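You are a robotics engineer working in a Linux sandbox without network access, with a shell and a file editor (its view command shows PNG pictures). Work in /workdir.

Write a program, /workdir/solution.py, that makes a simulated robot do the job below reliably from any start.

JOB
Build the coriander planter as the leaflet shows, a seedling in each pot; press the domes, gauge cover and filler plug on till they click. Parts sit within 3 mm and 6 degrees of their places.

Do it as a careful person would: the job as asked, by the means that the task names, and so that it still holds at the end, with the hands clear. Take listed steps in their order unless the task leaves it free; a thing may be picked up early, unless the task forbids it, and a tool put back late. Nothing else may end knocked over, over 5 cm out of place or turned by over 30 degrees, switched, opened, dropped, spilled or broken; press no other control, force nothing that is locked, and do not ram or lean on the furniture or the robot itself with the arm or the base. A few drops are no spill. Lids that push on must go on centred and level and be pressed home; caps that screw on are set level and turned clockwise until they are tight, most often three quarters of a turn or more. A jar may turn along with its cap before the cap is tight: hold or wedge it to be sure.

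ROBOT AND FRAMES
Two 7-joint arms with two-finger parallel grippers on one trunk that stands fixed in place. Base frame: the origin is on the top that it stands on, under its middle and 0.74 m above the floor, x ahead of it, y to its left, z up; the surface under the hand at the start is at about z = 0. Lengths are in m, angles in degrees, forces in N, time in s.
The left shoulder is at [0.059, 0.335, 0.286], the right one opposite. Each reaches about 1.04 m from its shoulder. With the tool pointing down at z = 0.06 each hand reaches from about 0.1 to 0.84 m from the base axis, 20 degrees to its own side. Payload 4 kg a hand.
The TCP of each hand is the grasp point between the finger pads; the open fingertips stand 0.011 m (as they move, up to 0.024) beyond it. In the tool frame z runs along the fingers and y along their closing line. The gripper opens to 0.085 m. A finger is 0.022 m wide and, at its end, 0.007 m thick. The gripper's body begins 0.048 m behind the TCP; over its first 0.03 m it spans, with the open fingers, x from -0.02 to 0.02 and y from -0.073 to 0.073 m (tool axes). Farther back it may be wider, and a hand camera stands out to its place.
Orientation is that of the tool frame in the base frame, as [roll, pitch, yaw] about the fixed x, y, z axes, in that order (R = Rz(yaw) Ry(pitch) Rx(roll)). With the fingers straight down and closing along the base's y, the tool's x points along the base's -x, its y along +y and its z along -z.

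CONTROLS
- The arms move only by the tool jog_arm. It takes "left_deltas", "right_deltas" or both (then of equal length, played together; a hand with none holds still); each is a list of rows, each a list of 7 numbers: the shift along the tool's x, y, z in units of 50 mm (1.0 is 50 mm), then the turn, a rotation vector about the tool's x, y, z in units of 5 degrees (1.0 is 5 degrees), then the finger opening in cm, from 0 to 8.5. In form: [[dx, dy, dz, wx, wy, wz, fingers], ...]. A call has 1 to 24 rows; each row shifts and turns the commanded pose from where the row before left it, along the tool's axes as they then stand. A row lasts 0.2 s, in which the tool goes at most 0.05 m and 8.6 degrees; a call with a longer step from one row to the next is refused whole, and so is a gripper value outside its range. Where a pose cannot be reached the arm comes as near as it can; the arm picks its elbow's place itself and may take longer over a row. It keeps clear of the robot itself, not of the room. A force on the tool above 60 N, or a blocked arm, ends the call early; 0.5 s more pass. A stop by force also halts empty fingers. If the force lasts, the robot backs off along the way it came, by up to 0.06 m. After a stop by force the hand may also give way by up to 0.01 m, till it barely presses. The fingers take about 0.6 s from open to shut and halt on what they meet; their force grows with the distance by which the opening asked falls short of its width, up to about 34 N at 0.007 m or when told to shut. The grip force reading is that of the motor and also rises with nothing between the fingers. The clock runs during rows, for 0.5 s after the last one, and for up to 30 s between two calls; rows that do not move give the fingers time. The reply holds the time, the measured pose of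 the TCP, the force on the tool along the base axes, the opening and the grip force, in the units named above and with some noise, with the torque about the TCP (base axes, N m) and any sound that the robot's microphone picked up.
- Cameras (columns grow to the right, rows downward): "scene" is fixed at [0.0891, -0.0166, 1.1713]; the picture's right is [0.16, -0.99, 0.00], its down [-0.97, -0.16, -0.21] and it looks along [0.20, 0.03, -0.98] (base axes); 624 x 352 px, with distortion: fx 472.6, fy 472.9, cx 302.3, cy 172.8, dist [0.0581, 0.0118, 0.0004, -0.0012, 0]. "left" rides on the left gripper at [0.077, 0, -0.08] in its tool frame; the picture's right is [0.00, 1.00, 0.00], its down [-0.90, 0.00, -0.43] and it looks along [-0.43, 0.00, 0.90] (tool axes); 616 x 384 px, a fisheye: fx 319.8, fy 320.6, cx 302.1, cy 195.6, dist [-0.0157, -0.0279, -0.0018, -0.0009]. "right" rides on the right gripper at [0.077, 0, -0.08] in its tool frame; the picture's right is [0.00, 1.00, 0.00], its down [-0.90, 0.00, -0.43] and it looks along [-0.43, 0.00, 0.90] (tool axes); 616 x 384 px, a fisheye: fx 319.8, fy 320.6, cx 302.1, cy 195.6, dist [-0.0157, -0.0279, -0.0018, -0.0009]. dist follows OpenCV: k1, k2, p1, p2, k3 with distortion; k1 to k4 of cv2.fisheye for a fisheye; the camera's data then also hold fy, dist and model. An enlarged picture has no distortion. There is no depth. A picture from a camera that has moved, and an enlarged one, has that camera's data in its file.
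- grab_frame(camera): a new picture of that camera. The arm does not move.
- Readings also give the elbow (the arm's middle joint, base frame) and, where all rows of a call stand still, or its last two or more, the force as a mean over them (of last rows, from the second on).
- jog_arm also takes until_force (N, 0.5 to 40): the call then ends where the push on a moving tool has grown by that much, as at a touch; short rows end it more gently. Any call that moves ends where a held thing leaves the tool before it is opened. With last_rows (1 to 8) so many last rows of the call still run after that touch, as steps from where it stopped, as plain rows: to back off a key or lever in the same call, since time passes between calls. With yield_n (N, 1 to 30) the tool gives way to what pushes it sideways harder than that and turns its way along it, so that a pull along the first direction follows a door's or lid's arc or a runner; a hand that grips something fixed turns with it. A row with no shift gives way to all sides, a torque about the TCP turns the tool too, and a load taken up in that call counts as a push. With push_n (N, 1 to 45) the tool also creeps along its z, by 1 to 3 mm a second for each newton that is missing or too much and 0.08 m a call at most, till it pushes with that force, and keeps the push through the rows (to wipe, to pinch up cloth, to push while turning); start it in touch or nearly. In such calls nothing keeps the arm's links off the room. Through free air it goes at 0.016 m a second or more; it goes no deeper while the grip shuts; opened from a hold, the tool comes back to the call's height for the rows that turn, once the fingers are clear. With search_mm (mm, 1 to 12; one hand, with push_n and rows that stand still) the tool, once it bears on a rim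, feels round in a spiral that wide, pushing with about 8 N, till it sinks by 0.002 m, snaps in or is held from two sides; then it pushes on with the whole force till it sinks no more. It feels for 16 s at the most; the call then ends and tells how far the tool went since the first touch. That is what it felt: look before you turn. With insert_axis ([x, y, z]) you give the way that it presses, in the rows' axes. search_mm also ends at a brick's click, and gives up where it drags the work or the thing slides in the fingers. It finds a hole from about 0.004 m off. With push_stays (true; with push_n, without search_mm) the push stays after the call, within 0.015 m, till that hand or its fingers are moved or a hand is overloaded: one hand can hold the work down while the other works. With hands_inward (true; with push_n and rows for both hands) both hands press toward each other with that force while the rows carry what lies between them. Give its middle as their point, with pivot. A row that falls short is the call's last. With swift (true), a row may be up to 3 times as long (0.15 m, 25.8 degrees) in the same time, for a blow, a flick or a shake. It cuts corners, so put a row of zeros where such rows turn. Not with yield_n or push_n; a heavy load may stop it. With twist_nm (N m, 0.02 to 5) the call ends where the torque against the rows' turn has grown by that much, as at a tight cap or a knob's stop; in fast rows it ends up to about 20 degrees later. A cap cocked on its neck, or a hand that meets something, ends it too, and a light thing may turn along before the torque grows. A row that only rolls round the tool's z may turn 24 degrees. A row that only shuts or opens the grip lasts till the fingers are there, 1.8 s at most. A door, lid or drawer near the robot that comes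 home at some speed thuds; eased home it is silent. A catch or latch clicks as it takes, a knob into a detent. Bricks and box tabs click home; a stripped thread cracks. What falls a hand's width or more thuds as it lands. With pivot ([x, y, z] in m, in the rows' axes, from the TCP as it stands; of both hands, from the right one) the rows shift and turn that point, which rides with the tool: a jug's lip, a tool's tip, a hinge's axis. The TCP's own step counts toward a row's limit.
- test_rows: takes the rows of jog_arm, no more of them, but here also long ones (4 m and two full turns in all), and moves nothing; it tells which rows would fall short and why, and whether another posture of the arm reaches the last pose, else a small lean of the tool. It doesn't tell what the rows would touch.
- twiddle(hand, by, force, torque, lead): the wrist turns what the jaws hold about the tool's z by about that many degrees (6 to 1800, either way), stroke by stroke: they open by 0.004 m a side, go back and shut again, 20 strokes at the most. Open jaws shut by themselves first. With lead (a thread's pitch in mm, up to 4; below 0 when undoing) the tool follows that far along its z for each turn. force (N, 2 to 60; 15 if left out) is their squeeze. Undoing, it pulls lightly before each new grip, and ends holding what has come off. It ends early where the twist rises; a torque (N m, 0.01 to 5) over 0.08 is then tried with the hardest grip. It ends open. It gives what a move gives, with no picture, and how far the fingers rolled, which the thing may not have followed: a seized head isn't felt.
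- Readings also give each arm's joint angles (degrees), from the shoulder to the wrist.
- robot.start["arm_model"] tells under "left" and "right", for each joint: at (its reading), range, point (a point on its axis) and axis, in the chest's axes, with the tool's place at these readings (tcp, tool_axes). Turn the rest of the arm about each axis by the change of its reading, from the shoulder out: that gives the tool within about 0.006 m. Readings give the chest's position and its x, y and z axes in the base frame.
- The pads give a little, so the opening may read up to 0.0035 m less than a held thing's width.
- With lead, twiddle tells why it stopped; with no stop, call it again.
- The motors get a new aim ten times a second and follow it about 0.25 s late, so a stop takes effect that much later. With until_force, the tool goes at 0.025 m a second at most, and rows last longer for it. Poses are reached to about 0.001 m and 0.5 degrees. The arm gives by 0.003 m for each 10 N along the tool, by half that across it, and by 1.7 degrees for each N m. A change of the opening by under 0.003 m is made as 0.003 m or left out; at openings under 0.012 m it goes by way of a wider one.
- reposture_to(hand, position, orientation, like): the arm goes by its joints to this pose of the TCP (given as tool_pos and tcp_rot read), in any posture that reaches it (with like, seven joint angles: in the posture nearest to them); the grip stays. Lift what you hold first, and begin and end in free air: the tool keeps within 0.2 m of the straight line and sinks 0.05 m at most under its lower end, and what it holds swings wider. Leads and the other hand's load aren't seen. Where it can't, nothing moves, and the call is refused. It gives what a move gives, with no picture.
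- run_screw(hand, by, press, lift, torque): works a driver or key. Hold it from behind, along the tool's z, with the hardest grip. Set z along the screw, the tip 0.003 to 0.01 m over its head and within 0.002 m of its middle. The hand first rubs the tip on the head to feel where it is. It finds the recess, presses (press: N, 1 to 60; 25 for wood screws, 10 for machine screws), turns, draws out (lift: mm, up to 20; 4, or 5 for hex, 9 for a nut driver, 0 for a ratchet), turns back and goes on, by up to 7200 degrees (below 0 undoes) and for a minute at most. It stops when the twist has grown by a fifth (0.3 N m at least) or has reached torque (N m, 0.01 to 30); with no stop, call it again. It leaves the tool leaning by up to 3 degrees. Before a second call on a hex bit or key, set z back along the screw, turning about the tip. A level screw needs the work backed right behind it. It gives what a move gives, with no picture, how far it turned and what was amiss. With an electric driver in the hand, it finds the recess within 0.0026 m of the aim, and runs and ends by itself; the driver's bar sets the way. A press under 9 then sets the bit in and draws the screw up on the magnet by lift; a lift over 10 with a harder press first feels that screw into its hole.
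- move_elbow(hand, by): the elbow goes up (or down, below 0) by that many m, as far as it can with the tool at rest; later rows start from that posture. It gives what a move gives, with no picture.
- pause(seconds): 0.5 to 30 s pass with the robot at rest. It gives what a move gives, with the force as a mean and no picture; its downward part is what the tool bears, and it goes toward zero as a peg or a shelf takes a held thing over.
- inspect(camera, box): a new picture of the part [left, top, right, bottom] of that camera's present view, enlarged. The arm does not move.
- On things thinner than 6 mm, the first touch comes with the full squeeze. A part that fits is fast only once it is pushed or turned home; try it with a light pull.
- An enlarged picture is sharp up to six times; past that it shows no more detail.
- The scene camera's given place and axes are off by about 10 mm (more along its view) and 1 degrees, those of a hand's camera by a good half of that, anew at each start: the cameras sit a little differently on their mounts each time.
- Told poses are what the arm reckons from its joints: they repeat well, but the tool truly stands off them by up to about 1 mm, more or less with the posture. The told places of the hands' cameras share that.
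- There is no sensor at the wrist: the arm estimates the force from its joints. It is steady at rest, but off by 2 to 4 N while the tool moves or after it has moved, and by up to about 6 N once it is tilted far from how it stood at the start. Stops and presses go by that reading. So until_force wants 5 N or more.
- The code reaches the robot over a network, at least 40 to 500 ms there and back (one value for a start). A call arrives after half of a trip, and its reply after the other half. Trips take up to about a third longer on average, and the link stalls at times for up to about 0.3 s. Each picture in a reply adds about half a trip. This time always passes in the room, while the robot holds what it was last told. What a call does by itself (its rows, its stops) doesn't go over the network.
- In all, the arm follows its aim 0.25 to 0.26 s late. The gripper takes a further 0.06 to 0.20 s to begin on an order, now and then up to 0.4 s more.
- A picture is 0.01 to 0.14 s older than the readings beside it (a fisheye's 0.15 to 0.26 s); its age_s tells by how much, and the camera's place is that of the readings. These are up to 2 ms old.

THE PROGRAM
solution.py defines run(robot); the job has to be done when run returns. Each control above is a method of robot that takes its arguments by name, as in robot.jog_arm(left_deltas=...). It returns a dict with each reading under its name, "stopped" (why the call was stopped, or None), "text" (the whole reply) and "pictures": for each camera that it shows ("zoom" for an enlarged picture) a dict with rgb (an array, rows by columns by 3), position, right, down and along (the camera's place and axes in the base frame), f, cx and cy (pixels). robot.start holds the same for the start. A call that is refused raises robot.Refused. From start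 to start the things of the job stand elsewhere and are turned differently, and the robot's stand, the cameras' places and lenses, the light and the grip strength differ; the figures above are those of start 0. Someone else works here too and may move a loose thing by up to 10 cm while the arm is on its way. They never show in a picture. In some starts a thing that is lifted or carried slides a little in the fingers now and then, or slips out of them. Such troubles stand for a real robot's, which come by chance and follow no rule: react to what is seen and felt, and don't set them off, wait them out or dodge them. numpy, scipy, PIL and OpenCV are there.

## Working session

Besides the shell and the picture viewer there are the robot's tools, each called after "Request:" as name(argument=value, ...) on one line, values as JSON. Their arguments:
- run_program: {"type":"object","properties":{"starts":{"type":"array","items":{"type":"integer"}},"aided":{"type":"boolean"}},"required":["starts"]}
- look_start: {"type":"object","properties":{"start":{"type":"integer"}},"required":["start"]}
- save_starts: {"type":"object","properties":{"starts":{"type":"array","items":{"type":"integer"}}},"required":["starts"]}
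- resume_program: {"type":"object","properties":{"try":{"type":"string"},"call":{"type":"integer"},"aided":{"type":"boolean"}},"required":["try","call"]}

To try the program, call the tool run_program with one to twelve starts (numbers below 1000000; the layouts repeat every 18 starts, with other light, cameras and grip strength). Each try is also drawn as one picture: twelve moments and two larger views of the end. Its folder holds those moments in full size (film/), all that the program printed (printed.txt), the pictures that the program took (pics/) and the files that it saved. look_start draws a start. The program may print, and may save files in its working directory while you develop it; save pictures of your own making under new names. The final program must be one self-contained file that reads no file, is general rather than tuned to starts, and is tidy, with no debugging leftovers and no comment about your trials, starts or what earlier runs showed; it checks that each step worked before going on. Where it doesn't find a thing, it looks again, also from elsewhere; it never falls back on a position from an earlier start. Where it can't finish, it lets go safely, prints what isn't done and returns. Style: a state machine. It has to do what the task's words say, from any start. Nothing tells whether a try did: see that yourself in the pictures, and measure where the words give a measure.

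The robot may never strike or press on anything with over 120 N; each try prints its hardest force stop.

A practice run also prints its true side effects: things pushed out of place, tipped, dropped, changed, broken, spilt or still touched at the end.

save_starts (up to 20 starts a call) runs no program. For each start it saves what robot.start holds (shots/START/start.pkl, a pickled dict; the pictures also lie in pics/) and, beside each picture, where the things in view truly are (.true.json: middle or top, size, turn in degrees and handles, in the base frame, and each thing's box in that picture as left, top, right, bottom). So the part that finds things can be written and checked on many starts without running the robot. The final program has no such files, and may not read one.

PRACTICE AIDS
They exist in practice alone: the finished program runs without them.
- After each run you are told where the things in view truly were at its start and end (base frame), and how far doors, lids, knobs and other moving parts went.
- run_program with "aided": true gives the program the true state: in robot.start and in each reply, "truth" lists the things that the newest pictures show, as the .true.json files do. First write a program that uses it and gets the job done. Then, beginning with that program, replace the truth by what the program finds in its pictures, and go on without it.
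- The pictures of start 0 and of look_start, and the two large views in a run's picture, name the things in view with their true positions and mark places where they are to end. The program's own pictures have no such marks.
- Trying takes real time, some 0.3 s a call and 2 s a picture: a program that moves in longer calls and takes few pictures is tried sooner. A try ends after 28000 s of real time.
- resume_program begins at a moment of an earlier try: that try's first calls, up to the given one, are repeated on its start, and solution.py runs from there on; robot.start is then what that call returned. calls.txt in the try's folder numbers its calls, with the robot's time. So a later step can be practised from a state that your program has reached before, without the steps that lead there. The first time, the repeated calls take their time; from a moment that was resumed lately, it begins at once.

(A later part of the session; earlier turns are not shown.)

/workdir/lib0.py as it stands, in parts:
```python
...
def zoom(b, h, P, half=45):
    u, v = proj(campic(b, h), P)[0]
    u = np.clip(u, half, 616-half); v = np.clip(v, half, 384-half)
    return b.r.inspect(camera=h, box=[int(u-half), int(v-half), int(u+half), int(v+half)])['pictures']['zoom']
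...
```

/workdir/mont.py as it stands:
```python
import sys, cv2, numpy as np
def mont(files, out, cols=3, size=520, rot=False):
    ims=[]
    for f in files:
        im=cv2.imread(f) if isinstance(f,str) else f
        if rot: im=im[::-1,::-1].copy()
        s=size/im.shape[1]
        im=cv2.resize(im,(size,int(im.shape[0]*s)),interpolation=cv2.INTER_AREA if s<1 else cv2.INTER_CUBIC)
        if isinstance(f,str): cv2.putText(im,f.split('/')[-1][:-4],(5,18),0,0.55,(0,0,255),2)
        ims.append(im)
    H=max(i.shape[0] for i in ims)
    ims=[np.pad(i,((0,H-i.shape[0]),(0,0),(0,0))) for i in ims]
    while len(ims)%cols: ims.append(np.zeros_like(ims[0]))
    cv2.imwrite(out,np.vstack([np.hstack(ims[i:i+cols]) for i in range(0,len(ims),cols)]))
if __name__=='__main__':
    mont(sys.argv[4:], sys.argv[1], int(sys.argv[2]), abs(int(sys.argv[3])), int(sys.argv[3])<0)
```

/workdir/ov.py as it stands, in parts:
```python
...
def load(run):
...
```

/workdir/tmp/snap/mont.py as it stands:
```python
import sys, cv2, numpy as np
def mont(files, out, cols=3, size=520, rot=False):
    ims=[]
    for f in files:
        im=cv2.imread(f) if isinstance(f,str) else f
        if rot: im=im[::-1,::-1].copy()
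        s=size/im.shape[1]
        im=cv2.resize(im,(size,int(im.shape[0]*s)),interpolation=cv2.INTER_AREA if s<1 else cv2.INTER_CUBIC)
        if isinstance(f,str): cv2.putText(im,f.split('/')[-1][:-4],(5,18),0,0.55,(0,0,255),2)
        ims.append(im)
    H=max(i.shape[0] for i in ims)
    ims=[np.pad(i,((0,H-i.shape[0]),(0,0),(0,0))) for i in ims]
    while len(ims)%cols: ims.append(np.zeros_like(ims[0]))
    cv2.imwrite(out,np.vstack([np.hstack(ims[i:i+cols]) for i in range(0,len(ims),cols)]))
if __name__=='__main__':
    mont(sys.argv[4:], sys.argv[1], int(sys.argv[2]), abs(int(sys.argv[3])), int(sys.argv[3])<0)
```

View /workdir/tmp/ends.jpg

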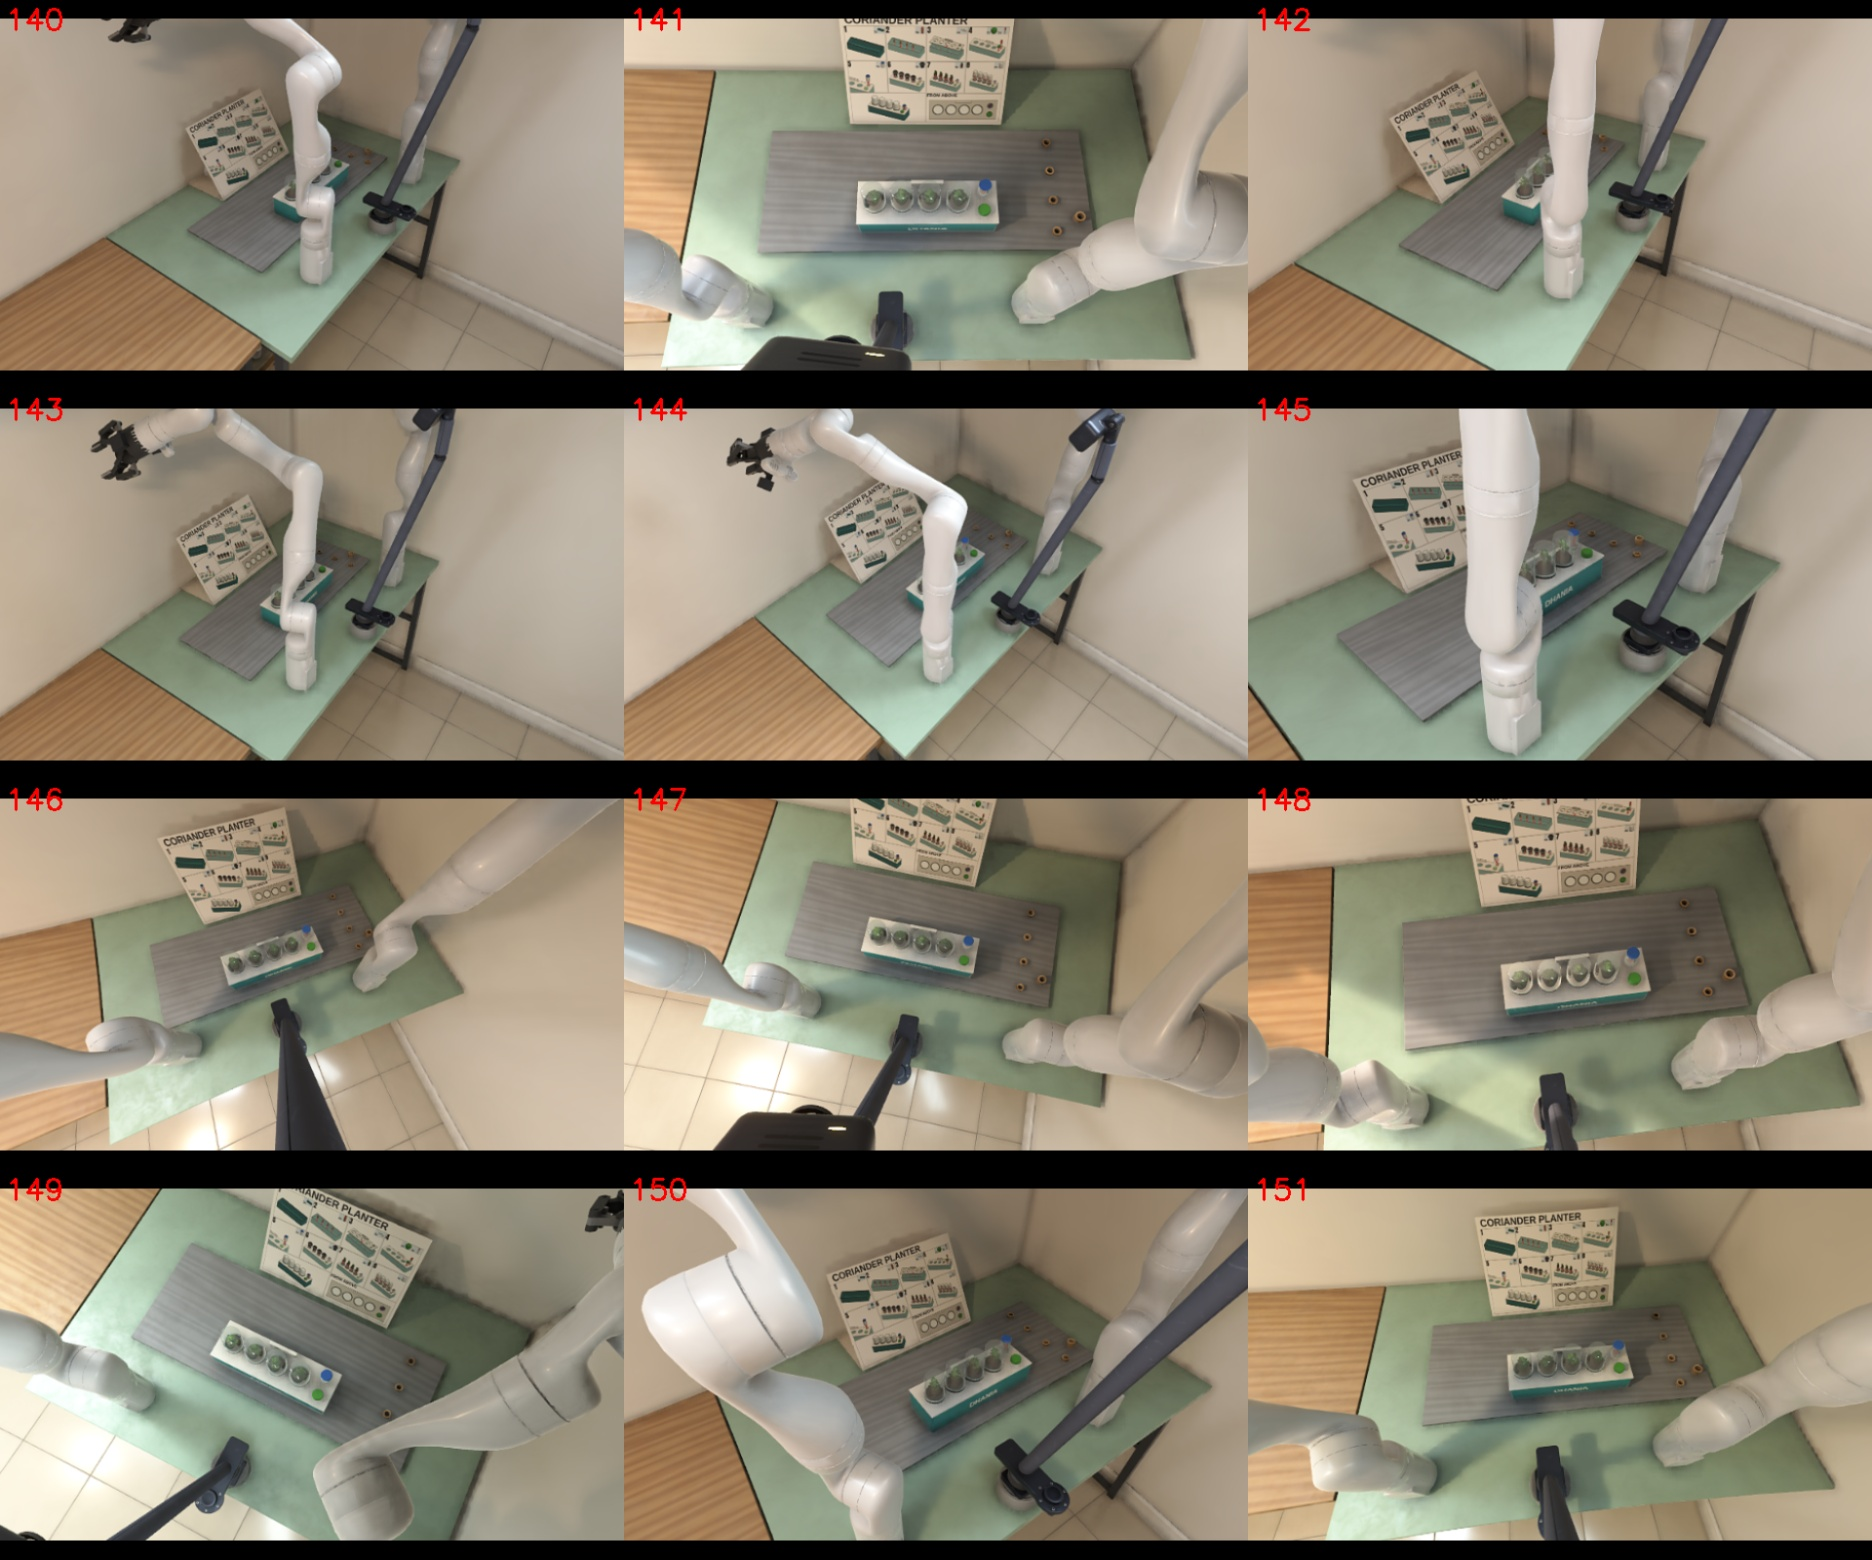

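View /workdir/tmp/last.jpg

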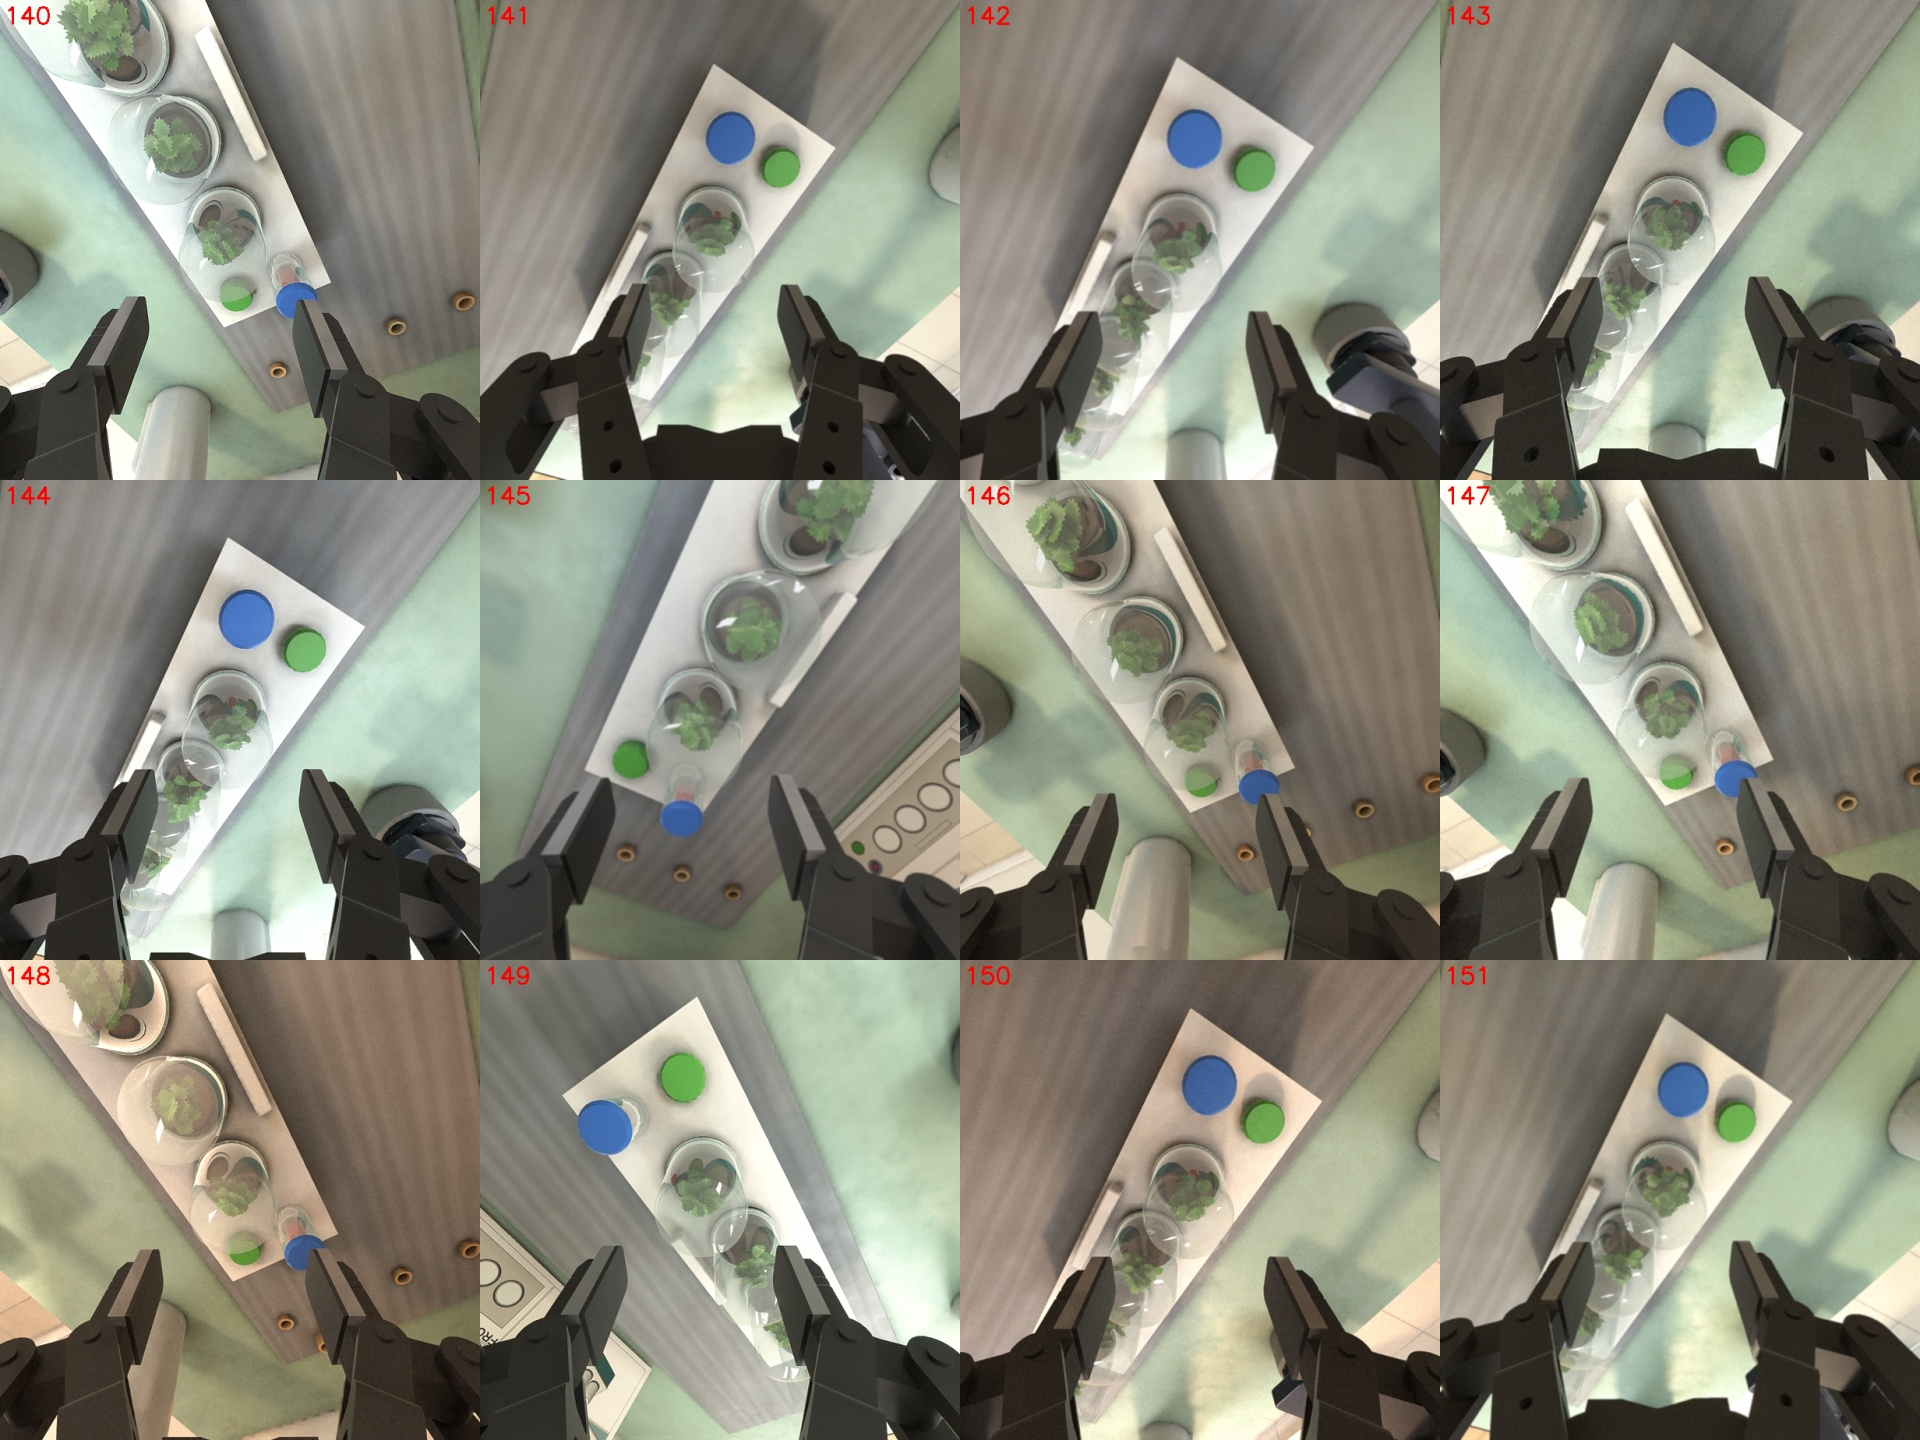

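```bash
cd /workdir && python3 - <<'EOF'
import glob, cv2, json, numpy as np
from mont import mont
def pics(s): return sorted(glob.glob(f'runs/031_start{s}/pics/*zoom.png'),key=lambda x:int(x.split('/')[-1].split('_')[0]))
def show(p,s):
    im=cv2.imread(p); im=np.clip(im*max(1,120/im.mean()),0,255).astype(np.uint8); cv2.putText(im,f"{s} {p.split('/')[-1][:3]}",(5,30),0,1,(0,0,255),2); return im
def teal(p):
    im=cv2.imread(p).astype(float)+5; return ((im[...,1]/im[...,2]>1.7)&(im[...,0]/im[...,2]>1.6)).mean()
out=[]
for s in (141,147,148,150):
    P=pics(s); T=np.array([teal(p) for p in P[:90]])
    c=[]
    for p,t in zip(P,T):
        j=json.load(open(p[:-3]+'json'))
        if t>0.045 and j['position'][2]>0.3: c.append(p)
    out+= [show(p,s) for p in c[-3:]]
mont(out,'tmp/wicks.jpg',6,330)
out=[]
for s in (143,144,145):
    P=pics(s); c=[]
    for p in P[-45:]:
        j=json.load(open(p[:-3]+'json')); pos=np.array(j['position']); al=np.array(j['along']); v=np.array([0.29,0.142,0.12])-pos
        if v@al/np.linalg.norm(v)>0.85 and np.linalg.norm(v)<0.35: c.append(p)
    out+=[show(p,s) for p in c[-4:]]
mont(out,'tmp/domes.jpg',4,400)
EOF
```

```text
(no output)
```

View /workdir/tmp/wicks.jpg

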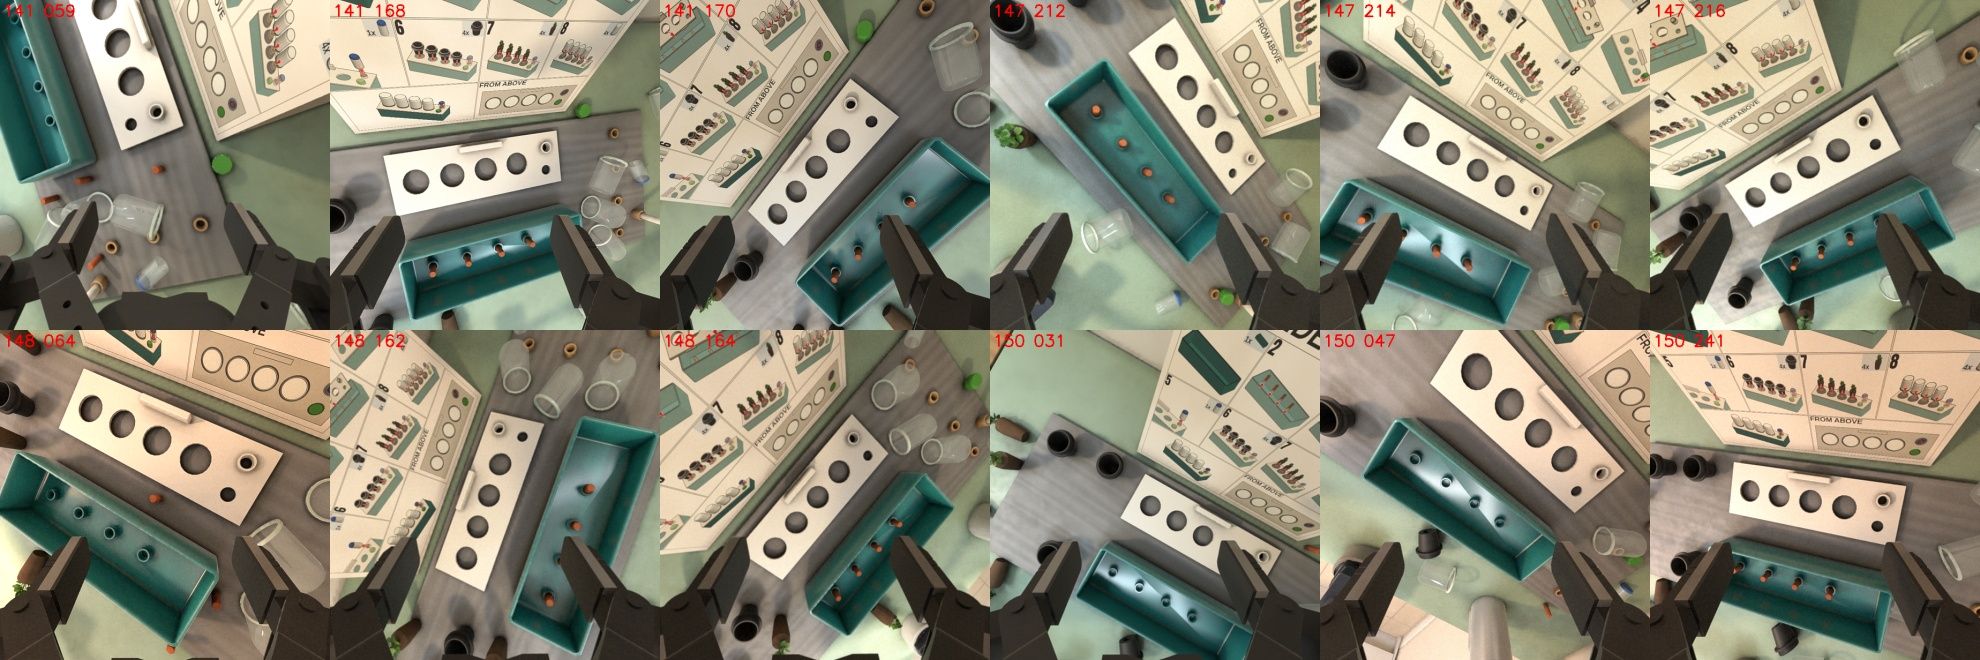

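View /workdir/tmp/domes.jpg

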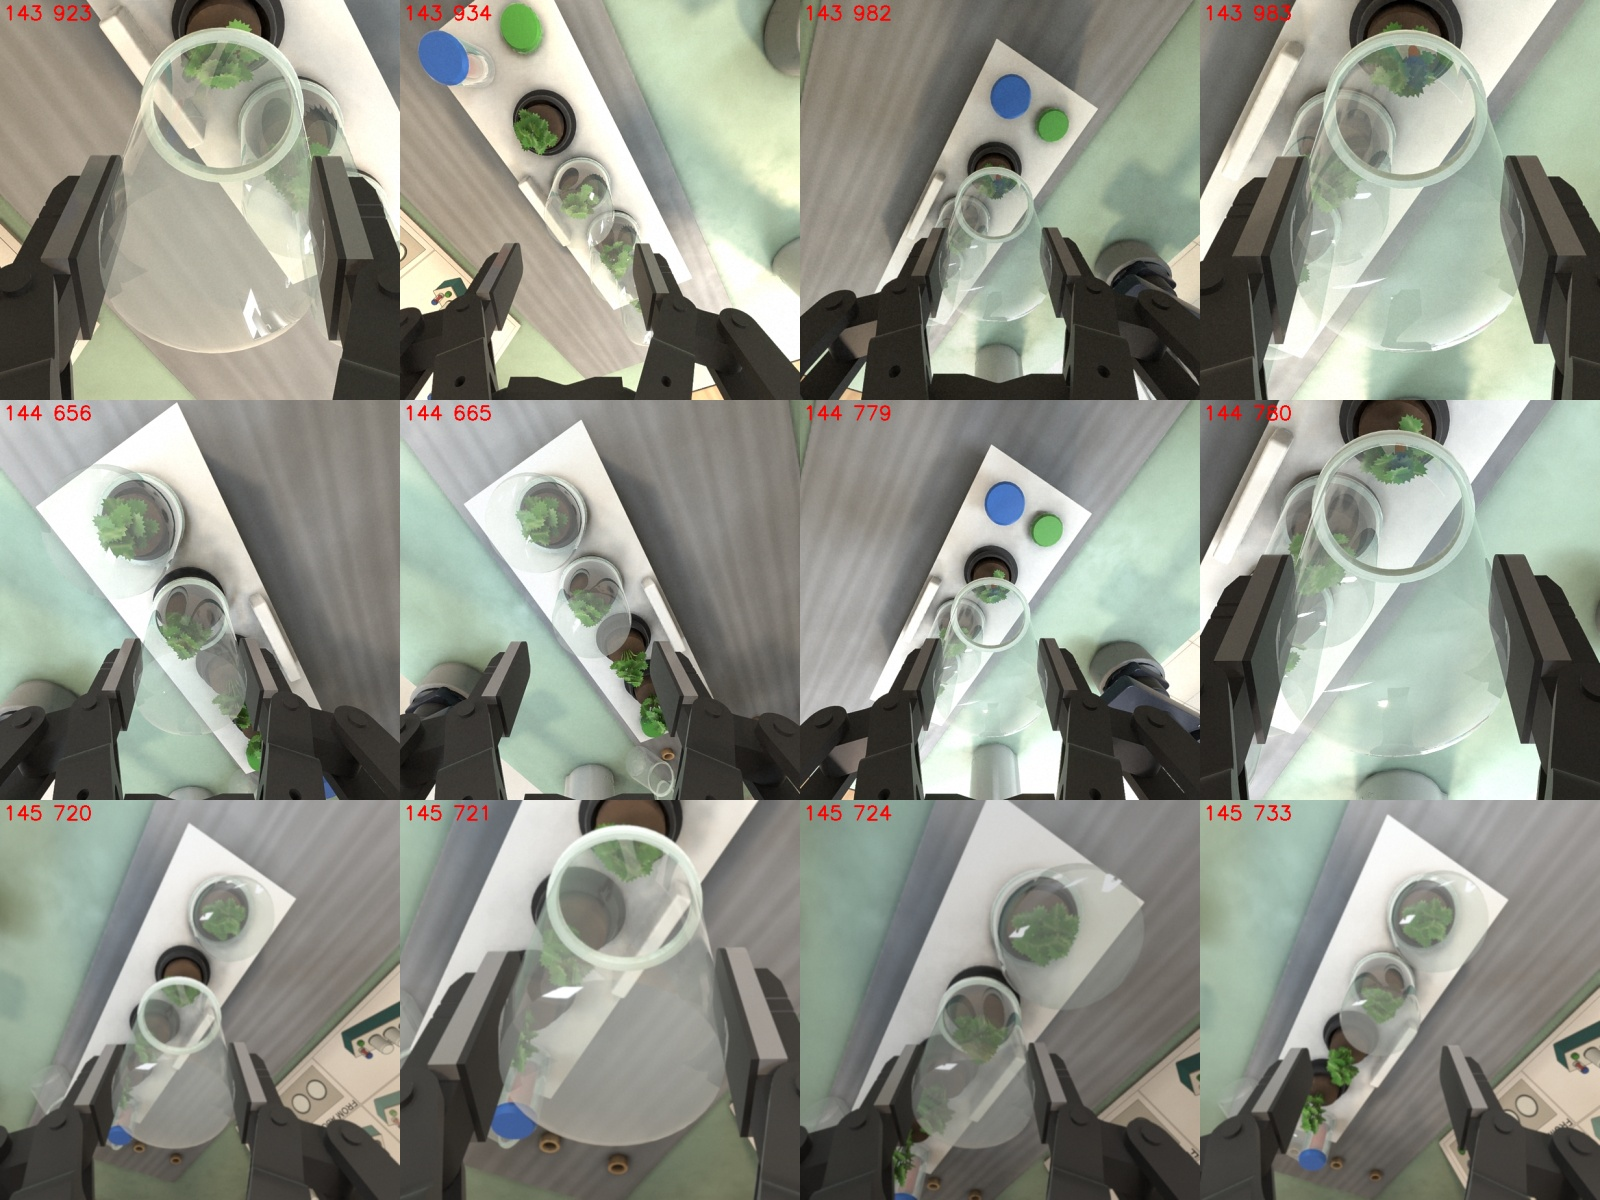

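```bash
cd /workdir && cmp solution.py runs/031_start140/solution.py && echo same
```

```text
same
```

Request:
run_program(starts=[152,153,154,155,156,157])

```text
start 152: the program ran to its end; ended at 1919 s after 832 calls; force stops 0; side effects: none; picture: runs/032_start152/film.png
truly, at the start (base frame, m): planter deck middle [0.405, -0.085, 0.028], turned -90.0 degrees; clay wick middle [0.128, -0.229, 0.018], turned -110.0 degrees; plant pot middle [0.149, 0.184, 0.038], turned 47.0 degrees; coriander seedling middle [0.216, 0.351, 0.047], turned 169.0 degrees; clay wick middle [0.319, -0.131, 0.03], turned 134.0 degrees; plant pot middle [0.081, -0.033, 0.023], turned -89.0 degrees; coriander seedling middle [0.246, 0.21, 0.059], turned 78.0 degrees; clay wick middle [0.359, -0.495, 0.03], turned -106.0 degrees; plant pot middle [0.343, 0.258, 0.038], turned -2.0 degrees; coriander seedling middle [0.392, 0.4, 0.018], turned -1.0 degrees; clay wick middle [0.154, -0.325, 0.03], turned 92.0 degrees; plant pot middle [0.473, 0.185, 0.038], turned -84.0 degrees; coriander seedling middle [0.311, 0.332, 0.059], turned 9.0 degrees; gauge float middle [0.22, -0.47, 0.067], turned -90.0 degrees; plant dome middle [0.277, -0.482, 0.038], turned -39.0 degrees; plant dome middle [0.216, -0.319, 0.038], turned 157.0 degrees
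truly, at the end (base frame, m): planter deck middle [0.239, -0.084, 0.09], turned -90.0 degrees; clay wick middle [0.239, -0.091, 0.036], turned 1.0 degrees; plant pot middle [0.24, -0.088, 0.077], turned 3.0 degrees; coriander seedling middle [0.241, -0.09, 0.102], turned 148.0 degrees; clay wick middle [0.239, -0.025, 0.036], turned 157.0 degrees; plant pot middle [0.24, -0.156, 0.077], turned -137.0 degrees; coriander seedling middle [0.242, 0.041, 0.102], turned 74.0 degrees; clay wick middle [0.239, 0.041, 0.036], turned 107.0 degrees; plant pot middle [0.239, -0.023, 0.077], turned -68.0 degrees; coriander seedling middle [0.24, -0.155, 0.102], turned -69.0 degrees; clay wick middle [0.239, -0.156, 0.036], turned 75.0 degrees; plant pot middle [0.242, 0.043, 0.077], turned -123.0 degrees; coriander seedling middle [0.238, -0.024, 0.102], turned -50.0 degrees; plant dome middle [0.24, -0.088, 0.13], turned 11.0 degrees; plant dome middle [0.24, -0.156, 0.13], turned -163.0 degrees; plant dome middle [0.242, 0.043, 0.13], turned -118.0 degrees
grasp: the gauge cover is not where it was seen
The planter is built.

start 153: the program ran to its end; ended at 1774 s after 761 calls; force stops 0; side effects: none; picture: runs/032_start153/film.png
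truly, at the start (base frame, m): planter deck middle [0.455, 0.015, 0.028], turned -90.0 degrees; clay wick middle [0.252, -0.182, 0.03], turned -103.0 degrees; plant pot middle [0.195, 0.234, 0.038], turned 27.0 degrees; coriander seedling middle [0.278, 0.363, 0.059], turned -26.0 degrees; clay wick middle [0.216, -0.261, 0.03], turned -4.0 degrees; plant pot middle [0.335, 0.484, 0.023], turned 140.0 degrees; coriander seedling middle [0.398, 0.371, 0.059], turned -103.0 degrees; clay wick middle [0.36, -0.412, 0.018], turned 101.0 degrees; plant pot middle [0.408, 0.263, 0.038], turned -60.0 degrees; coriander seedling middle [0.246, 0.431, 0.059], turned -97.0 degrees; clay wick middle [0.544, -0.374, 0.018], turned -22.0 degrees; plant pot middle [0.493, 0.497, 0.023], turned -173.0 degrees; coriander seedling middle [0.325, 0.262, 0.059], turned 63.0 degrees; gauge float middle [0.27, -0.37, 0.067], turned -90.0 degrees; plant dome middle [0.199, -0.379, 0.038], turned 12.0 degrees; plant dome middle [0.109, 0.007, 0.026], turned -26.0 degrees
truly, at the end (base frame, m): planter deck middle [0.29, 0.016, 0.09], turned -90.0 degrees; plant pot middle [0.292, 0.077, 0.077], turned 18.0 degrees; coriander seedling middle [0.288, 0.012, 0.102], turned -116.0 degrees; clay wick middle [0.291, 0.009, 0.036], turned 22.0 degrees; plant pot middle [0.289, 0.011, 0.077], turned 45.0 degrees; coriander seedling middle [0.291, 0.142, 0.102], turned -172.0 degrees; clay wick middle [0.291, 0.076, 0.036], turned -176.0 degrees; plant pot middle [0.291, 0.143, 0.077], turned -102.0 degrees; coriander seedling middle [0.29, -0.057, 0.102], turned 172.0 degrees; clay wick middle [0.29, 0.142, 0.036], turned 57.0 degrees; plant pot middle [0.291, -0.056, 0.077], turned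 -171.0 degrees; coriander seedling middle [0.292, 0.075, 0.102], turned 19.0 degrees; gauge float middle [0.314, -0.12, 0.073], turned -47.0 degrees; plant dome middle [0.291, -0.056, 0.13], turned -131.0 degrees; plant dome middle [0.291, 0.143, 0.13], turned 84.0 degrees; plant dome middle [0.292, 0.077, 0.13], turned -95.0 degrees
grasp: the dome is not where it was seen
The planter is built.

start 154: the program ran to its end; ended at 2400 s after 941 calls; force stops 0; side effects: none; picture: runs/032_start154/film.png
truly, at the start (base frame, m): planter deck middle [0.401, -0.059, 0.028], turned 81.0 degrees; clay wick middle [0.34, -0.282, 0.03], turned 141.0 degrees; plant pot middle [0.081, 0.082, 0.023], turned 84.0 degrees; coriander seedling middle [0.07, 0.249, 0.018], turned 73.0 degrees; clay wick middle [0.228, -0.392, 0.03], turned 115.0 degrees; plant pot middle [0.251, 0.227, 0.038], turned 85.0 degrees; coriander seedling middle [0.313, 0.317, 0.059], turned -179.0 degrees; clay wick middle [0.498, -0.492, 0.018], turned 12.0 degrees; plant pot middle [0.226, 0.141, 0.038], turned -25.0 degrees; coriander seedling middle [0.391, 0.354, 0.047], turned -81.0 degrees; clay wick middle [0.151, -0.468, 0.03], turned 92.0 degrees; plant pot middle [0.442, 0.199, 0.038], turned 27.0 degrees; coriander seedling middle [0.152, 0.176, 0.059], turned -94.0 degrees; gauge float middle [0.22, -0.47, 0.067], turned -90.0 degrees; plant dome middle [0.309, -0.606, 0.026], turned -101.0 degrees; plant dome middle [0.008, -0.159, 0.026], turned -178.0 degrees
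truly, at the end (base frame, m): planter deck middle [0.241, -0.085, 0.09], turned -90.0 degrees; clay wick middle [0.241, -0.024, 0.036], turned -176.0 degrees; plant pot middle [0.243, -0.158, 0.077], turned -56.0 degrees; coriander seedling middle [0.241, -0.158, 0.102], turned 135.0 degrees; clay wick middle [0.241, -0.157, 0.036], turned 138.0 degrees; plant pot middle [0.242, -0.091, 0.077], turned 115.0 degrees; coriander seedling middle [0.24, -0.027, 0.102], turned 115.0 degrees; clay wick middle [0.24, 0.042, 0.036], turned 135.0 degrees; plant pot middle [0.24, -0.026, 0.077], turned -45.0 degrees; coriander seedling middle [0.242, 0.041, 0.102], turned -154.0 degrees; clay wick middle [0.24, -0.091, 0.036], turned -18.0 degrees; plant pot middle [0.24, 0.042, 0.077], turned -30.0 degrees; coriander seedling middle [0.243, -0.09, 0.102], turned -46.0 degrees; gauge float middle [0.265, -0.221, 0.073], turned -26.0 degrees; plant dome middle [0.242, -0.091, 0.13], turned 121.0 degrees; plant dome middle [0.243, -0.158, 0.13], turned 48.0 degrees
The planter is built.

start 155: the program ran to its end; ended at 1816 s after 865 calls; force stops 0; side effects: none; picture: runs/032_start155/film.png
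truly, at the start (base frame, m): planter deck middle [0.467, 0.035, 0.028], turned 96.0 degrees; clay wick middle [0.52, -0.309, 0.03], turned -78.0 degrees; plant pot middle [0.147, 0.197, 0.023], turned 34.0 degrees; coriander seedling middle [0.124, 0.242, 0.018], turned 100.0 degrees; clay wick middle [0.433, -0.401, 0.03], turned -36.0 degrees; plant pot middle [0.278, 0.284, 0.038], turned -29.0 degrees; coriander seedling middle [0.335, 0.408, 0.059], turned 54.0 degrees; clay wick middle [0.182, -0.391, 0.018], turned 178.0 degrees; plant pot middle [0.401, 0.275, 0.038], turned -90.0 degrees; coriander seedling middle [0.268, 0.416, 0.059], turned 130.0 degrees; clay wick middle [0.232, -0.382, 0.03], turned 59.0 degrees; plant pot middle [0.516, 0.429, 0.038], turned 5.0 degrees; coriander seedling middle [0.451, 0.401, 0.059], turned -95.0 degrees; gauge float middle [0.27, -0.37, 0.067], turned -90.0 degrees; plant dome middle [0.195, -0.283, 0.038], turned -12.0 degrees; plant dome middle [0.656, -0.329, 0.026], turned 23.0 degrees
truly, at the end (base frame, m): planter deck middle [0.29, 0.015, 0.09], turned -90.0 degrees; clay wick middle [0.29, 0.076, 0.036], turned -7.0 degrees; plant pot middle [0.29, -0.057, 0.077], turned -138.0 degrees; coriander seedling middle [0.291, -0.058, 0.102], turned -106.0 degrees; clay wick middle [0.29, 0.141, 0.036], turned 107.0 degrees; plant pot middle [0.291, 0.01, 0.077], turned -24.0 degrees; coriander seedling middle [0.287, 0.074, 0.102], turned -15.0 degrees; clay wick middle [0.291, 0.01, 0.036], turned -130.0 degrees; plant pot middle [0.288, 0.074, 0.077], turned -122.0 degrees; coriander seedling middle [0.29, 0.009, 0.102], turned 23.0 degrees; clay wick middle [0.291, -0.057, 0.036], turned -151.0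 degrees; plant pot middle [0.29, 0.143, 0.077], turned -71.0 degrees; coriander seedling middle [0.29, 0.141, 0.102], turned -158.0 degrees; gauge float middle [0.314, -0.121, 0.073], turned -67.0 degrees; plant dome middle [0.29, -0.057, 0.13], turned 83.0 degrees; plant dome middle [0.291, 0.01, 0.13], turned 119.0 degrees
grasp: the hand met something on its way to the gauge cover
The planter is built.

start 156: the program ran to its end; ended at 1773 s after 804 calls; force stops 0; side effects: none; picture: runs/032_start156/film.png
truly, at the start (base frame, m): planter deck middle [0.437, 0.045, 0.028], turned 84.0 degrees; clay wick middle [0.401, -0.31, 0.03], turned 138.0 degrees; plant pot middle [0.138, 0.304, 0.023], turned 114.0 degrees; coriander seedling middle [0.474, 0.288, 0.059], turned 13.0 degrees; clay wick middle [0.223, -0.377, 0.03], turned -140.0 degrees; plant pot middle [0.134, 0.196, 0.023], turned -88.0 degrees; coriander seedling middle [0.397, 0.451, 0.047], turned -85.0 degrees; clay wick middle [0.206, -0.309, 0.03], turned 47.0 degrees; plant pot middle [0.313, 0.258, 0.038], turned 52.0 degrees; coriander seedling middle [0.401, 0.37, 0.059], turned -90.0 degrees; clay wick middle [0.289, -0.335, 0.03], turned 108.0 degrees; plant pot middle [0.314, 0.402, 0.038], turned 106.0 degrees; coriander seedling middle [0.598, 0.326, 0.018], turned 68.0 degrees; gauge float middle [0.27, -0.37, 0.067], turned -90.0 degrees; plant dome middle [0.199, -0.247, 0.038], turned 46.0 degrees; plant dome middle [0.394, -0.238, 0.038], turned 80.0 degrees
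truly, at the end (base frame, m): planter deck middle [0.291, 0.014, 0.09], turned -90.0 degrees; clay wick middle [0.291, 0.009, 0.036], turned -157.0 degrees; plant pot middle [0.291, -0.058, 0.077], turned -125.0 degrees; coriander seedling middle [0.291, 0.139, 0.102], turned -33.0 degrees; clay wick middle [0.291, -0.057, 0.036], turned -16.0 degrees; plant pot middle [0.292, 0.008, 0.077], turned 50.0 degrees; coriander seedling middle [0.292, 0.009, 0.102], turned -148.0 degrees; clay wick middle [0.29, 0.14, 0.036], turned 72.0 degrees; plant pot middle [0.291, 0.075, 0.077], turned 25.0 degrees; coriander seedling middle [0.291, 0.076, 0.102], turned -167.0 degrees; clay wick middle [0.291, 0.075, 0.036], turned 119.0 degrees; plant pot middle [0.29, 0.14, 0.077], turned 23.0 degrees; coriander seedling middle [0.292, -0.059, 0.102], turned -38.0 degrees; gauge float middle [0.314, -0.121, 0.073], turned -25.0 degrees; plant dome middle [0.29, 0.14, 0.13], turned 161.0 degrees; plant dome middle [0.292, 0.008, 0.13], turned -168.0 degrees
The planter is built.

start 157: the program ran to its end; ended at 1623 s after 791 calls; force stops 0; side effects: none; picture: runs/032_start157/film.png
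truly, at the start (base frame, m): planter deck middle [0.455, -0.135, 0.028], turned -90.0 degrees; clay wick middle [0.54, -0.378, 0.018], turned 128.0 degrees; plant pot middle [0.131, 0.06, 0.023], turned -95.0 degrees; coriander seedling middle [0.112, 0.194, 0.018], turned -88.0 degrees; clay wick middle [0.418, -0.457, 0.03], turned -107.0 degrees; plant pot middle [0.25, 0.262, 0.038], turned -23.0 degrees; coriander seedling middle [0.549, 0.238, 0.047], turned -84.0 degrees; clay wick middle [0.464, -0.333, 0.03], turned 176.0 degrees; plant pot middle [0.437, 0.323, 0.023], turned -40.0 degrees; coriander seedling middle [0.496, 0.358, 0.018], turned -178.0 degrees; clay wick middle [0.526, -0.428, 0.03], turned 148.0 degrees; plant pot middle [0.484, 0.125, 0.038], turned -90.0 degrees; coriander seedling middle [0.179, 0.302, 0.047], turned 101.0 degrees; gauge float middle [0.27, -0.52, 0.067], turned -90.0 degrees; plant dome middle [0.097, -0.128, 0.026], turned 160.0 degrees; plant dome middle [0.32, -0.404, 0.038], turned -14.0 degrees
truly, at the end (base frame, m): planter deck middle [0.29, -0.135, 0.09], turned -90.0 degrees; clay wick middle [0.29, -0.141, 0.036], turned -173.0 degrees; plant pot middle [0.29, -0.206, 0.077], turned -7.0 degrees; coriander seedling middle [0.291, -0.206, 0.102], turned 4.0 degrees; clay wick middle [0.29, -0.207, 0.036], turned -43.0 degrees; plant pot middle [0.289, -0.075, 0.077], turned -86.0 degrees; coriander seedling middle [0.288, -0.008, 0.102], turned -125.0 degrees; clay wick middle [0.289, -0.01, 0.036], turned -35.0 degrees; plant pot middle [0.291, -0.14, 0.077], turned 84.0 degrees; coriander seedling middle [0.291, -0.139, 0.102], turned 12.0 degrees; clay wick middle [0.29, -0.075, 0.036], turned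 -141.0 degrees; plant pot middle [0.288, -0.008, 0.077], turned -154.0 degrees; coriander seedling middle [0.287, -0.075, 0.102], turned 166.0 degrees; plant dome middle [0.29, -0.206, 0.13], turned -122.0 degrees; plant dome middle [0.289, -0.075, 0.13], turned 54.0 degrees; plant dome middle [0.288, -0.008, 0.13], turned -150.0 degrees
The planter is built.
```

```bash
cd /workdir && python3 - <<'EOF'
import glob, cv2, json, numpy as np
from mont import mont
def pics(s): return sorted(glob.glob(f'runs/032_start{s}/pics/*zoom.png'),key=lambda x:int(x.split('/')[-1].split('_')[0]))
def show(p,s):
    im=cv2.imread(p); im=np.clip(im*max(1,120/im.mean()),0,255).astype(np.uint8); cv2.putText(im,f"{s} {p.split('/')[-1][:3]}",(5,30),0,1,(0,0,255),2); return im
def teal(p):
    im=cv2.imread(p).astype(float)+5; return ((im[...,1]/im[...,2]>1.7)&(im[...,0]/im[...,2]>1.6)).mean()
def red(p):
    im=cv2.imread(p).astype(float)+5; return ((im[...,2]/im[...,1]>2.0)&(im[...,2]>70)).mean()
S=range(152,158)
mont([show(sorted(glob.glob(f'runs/032_start{s}/film/*.png'))[-1],s) for s in S],'tmp/ends.jpg',3,640)
out=[show(pics(s)[-1],s) for s in S]
c=[p for p in pics(153)[:90] if teal(p)>0.045 and json.load(open(p[:-3]+'json'))['position'][2]>0.3]
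out+=[show(p,153) for p in c[-2:]]
for s,g in ((152,(0.263,-0.22,0.11)),(157,(0.314,-0.271,0.11))):
    c=[]
    for p in pics(s)[-70:]:
        j=json.load(open(p[:-3]+'json')); v=np.array(g)-np.array(j['position']); n=np.linalg.norm(v)
        if v@np.array(j['along'])/n>0.88 and n<0.3 and -v[2]/n<0.9: c.append(p)
    out+=[show(p,s) for p in c[-2:]]
mont(out,'tmp/last.jpg',4,480)
EOF
```

```text
(no output)
```

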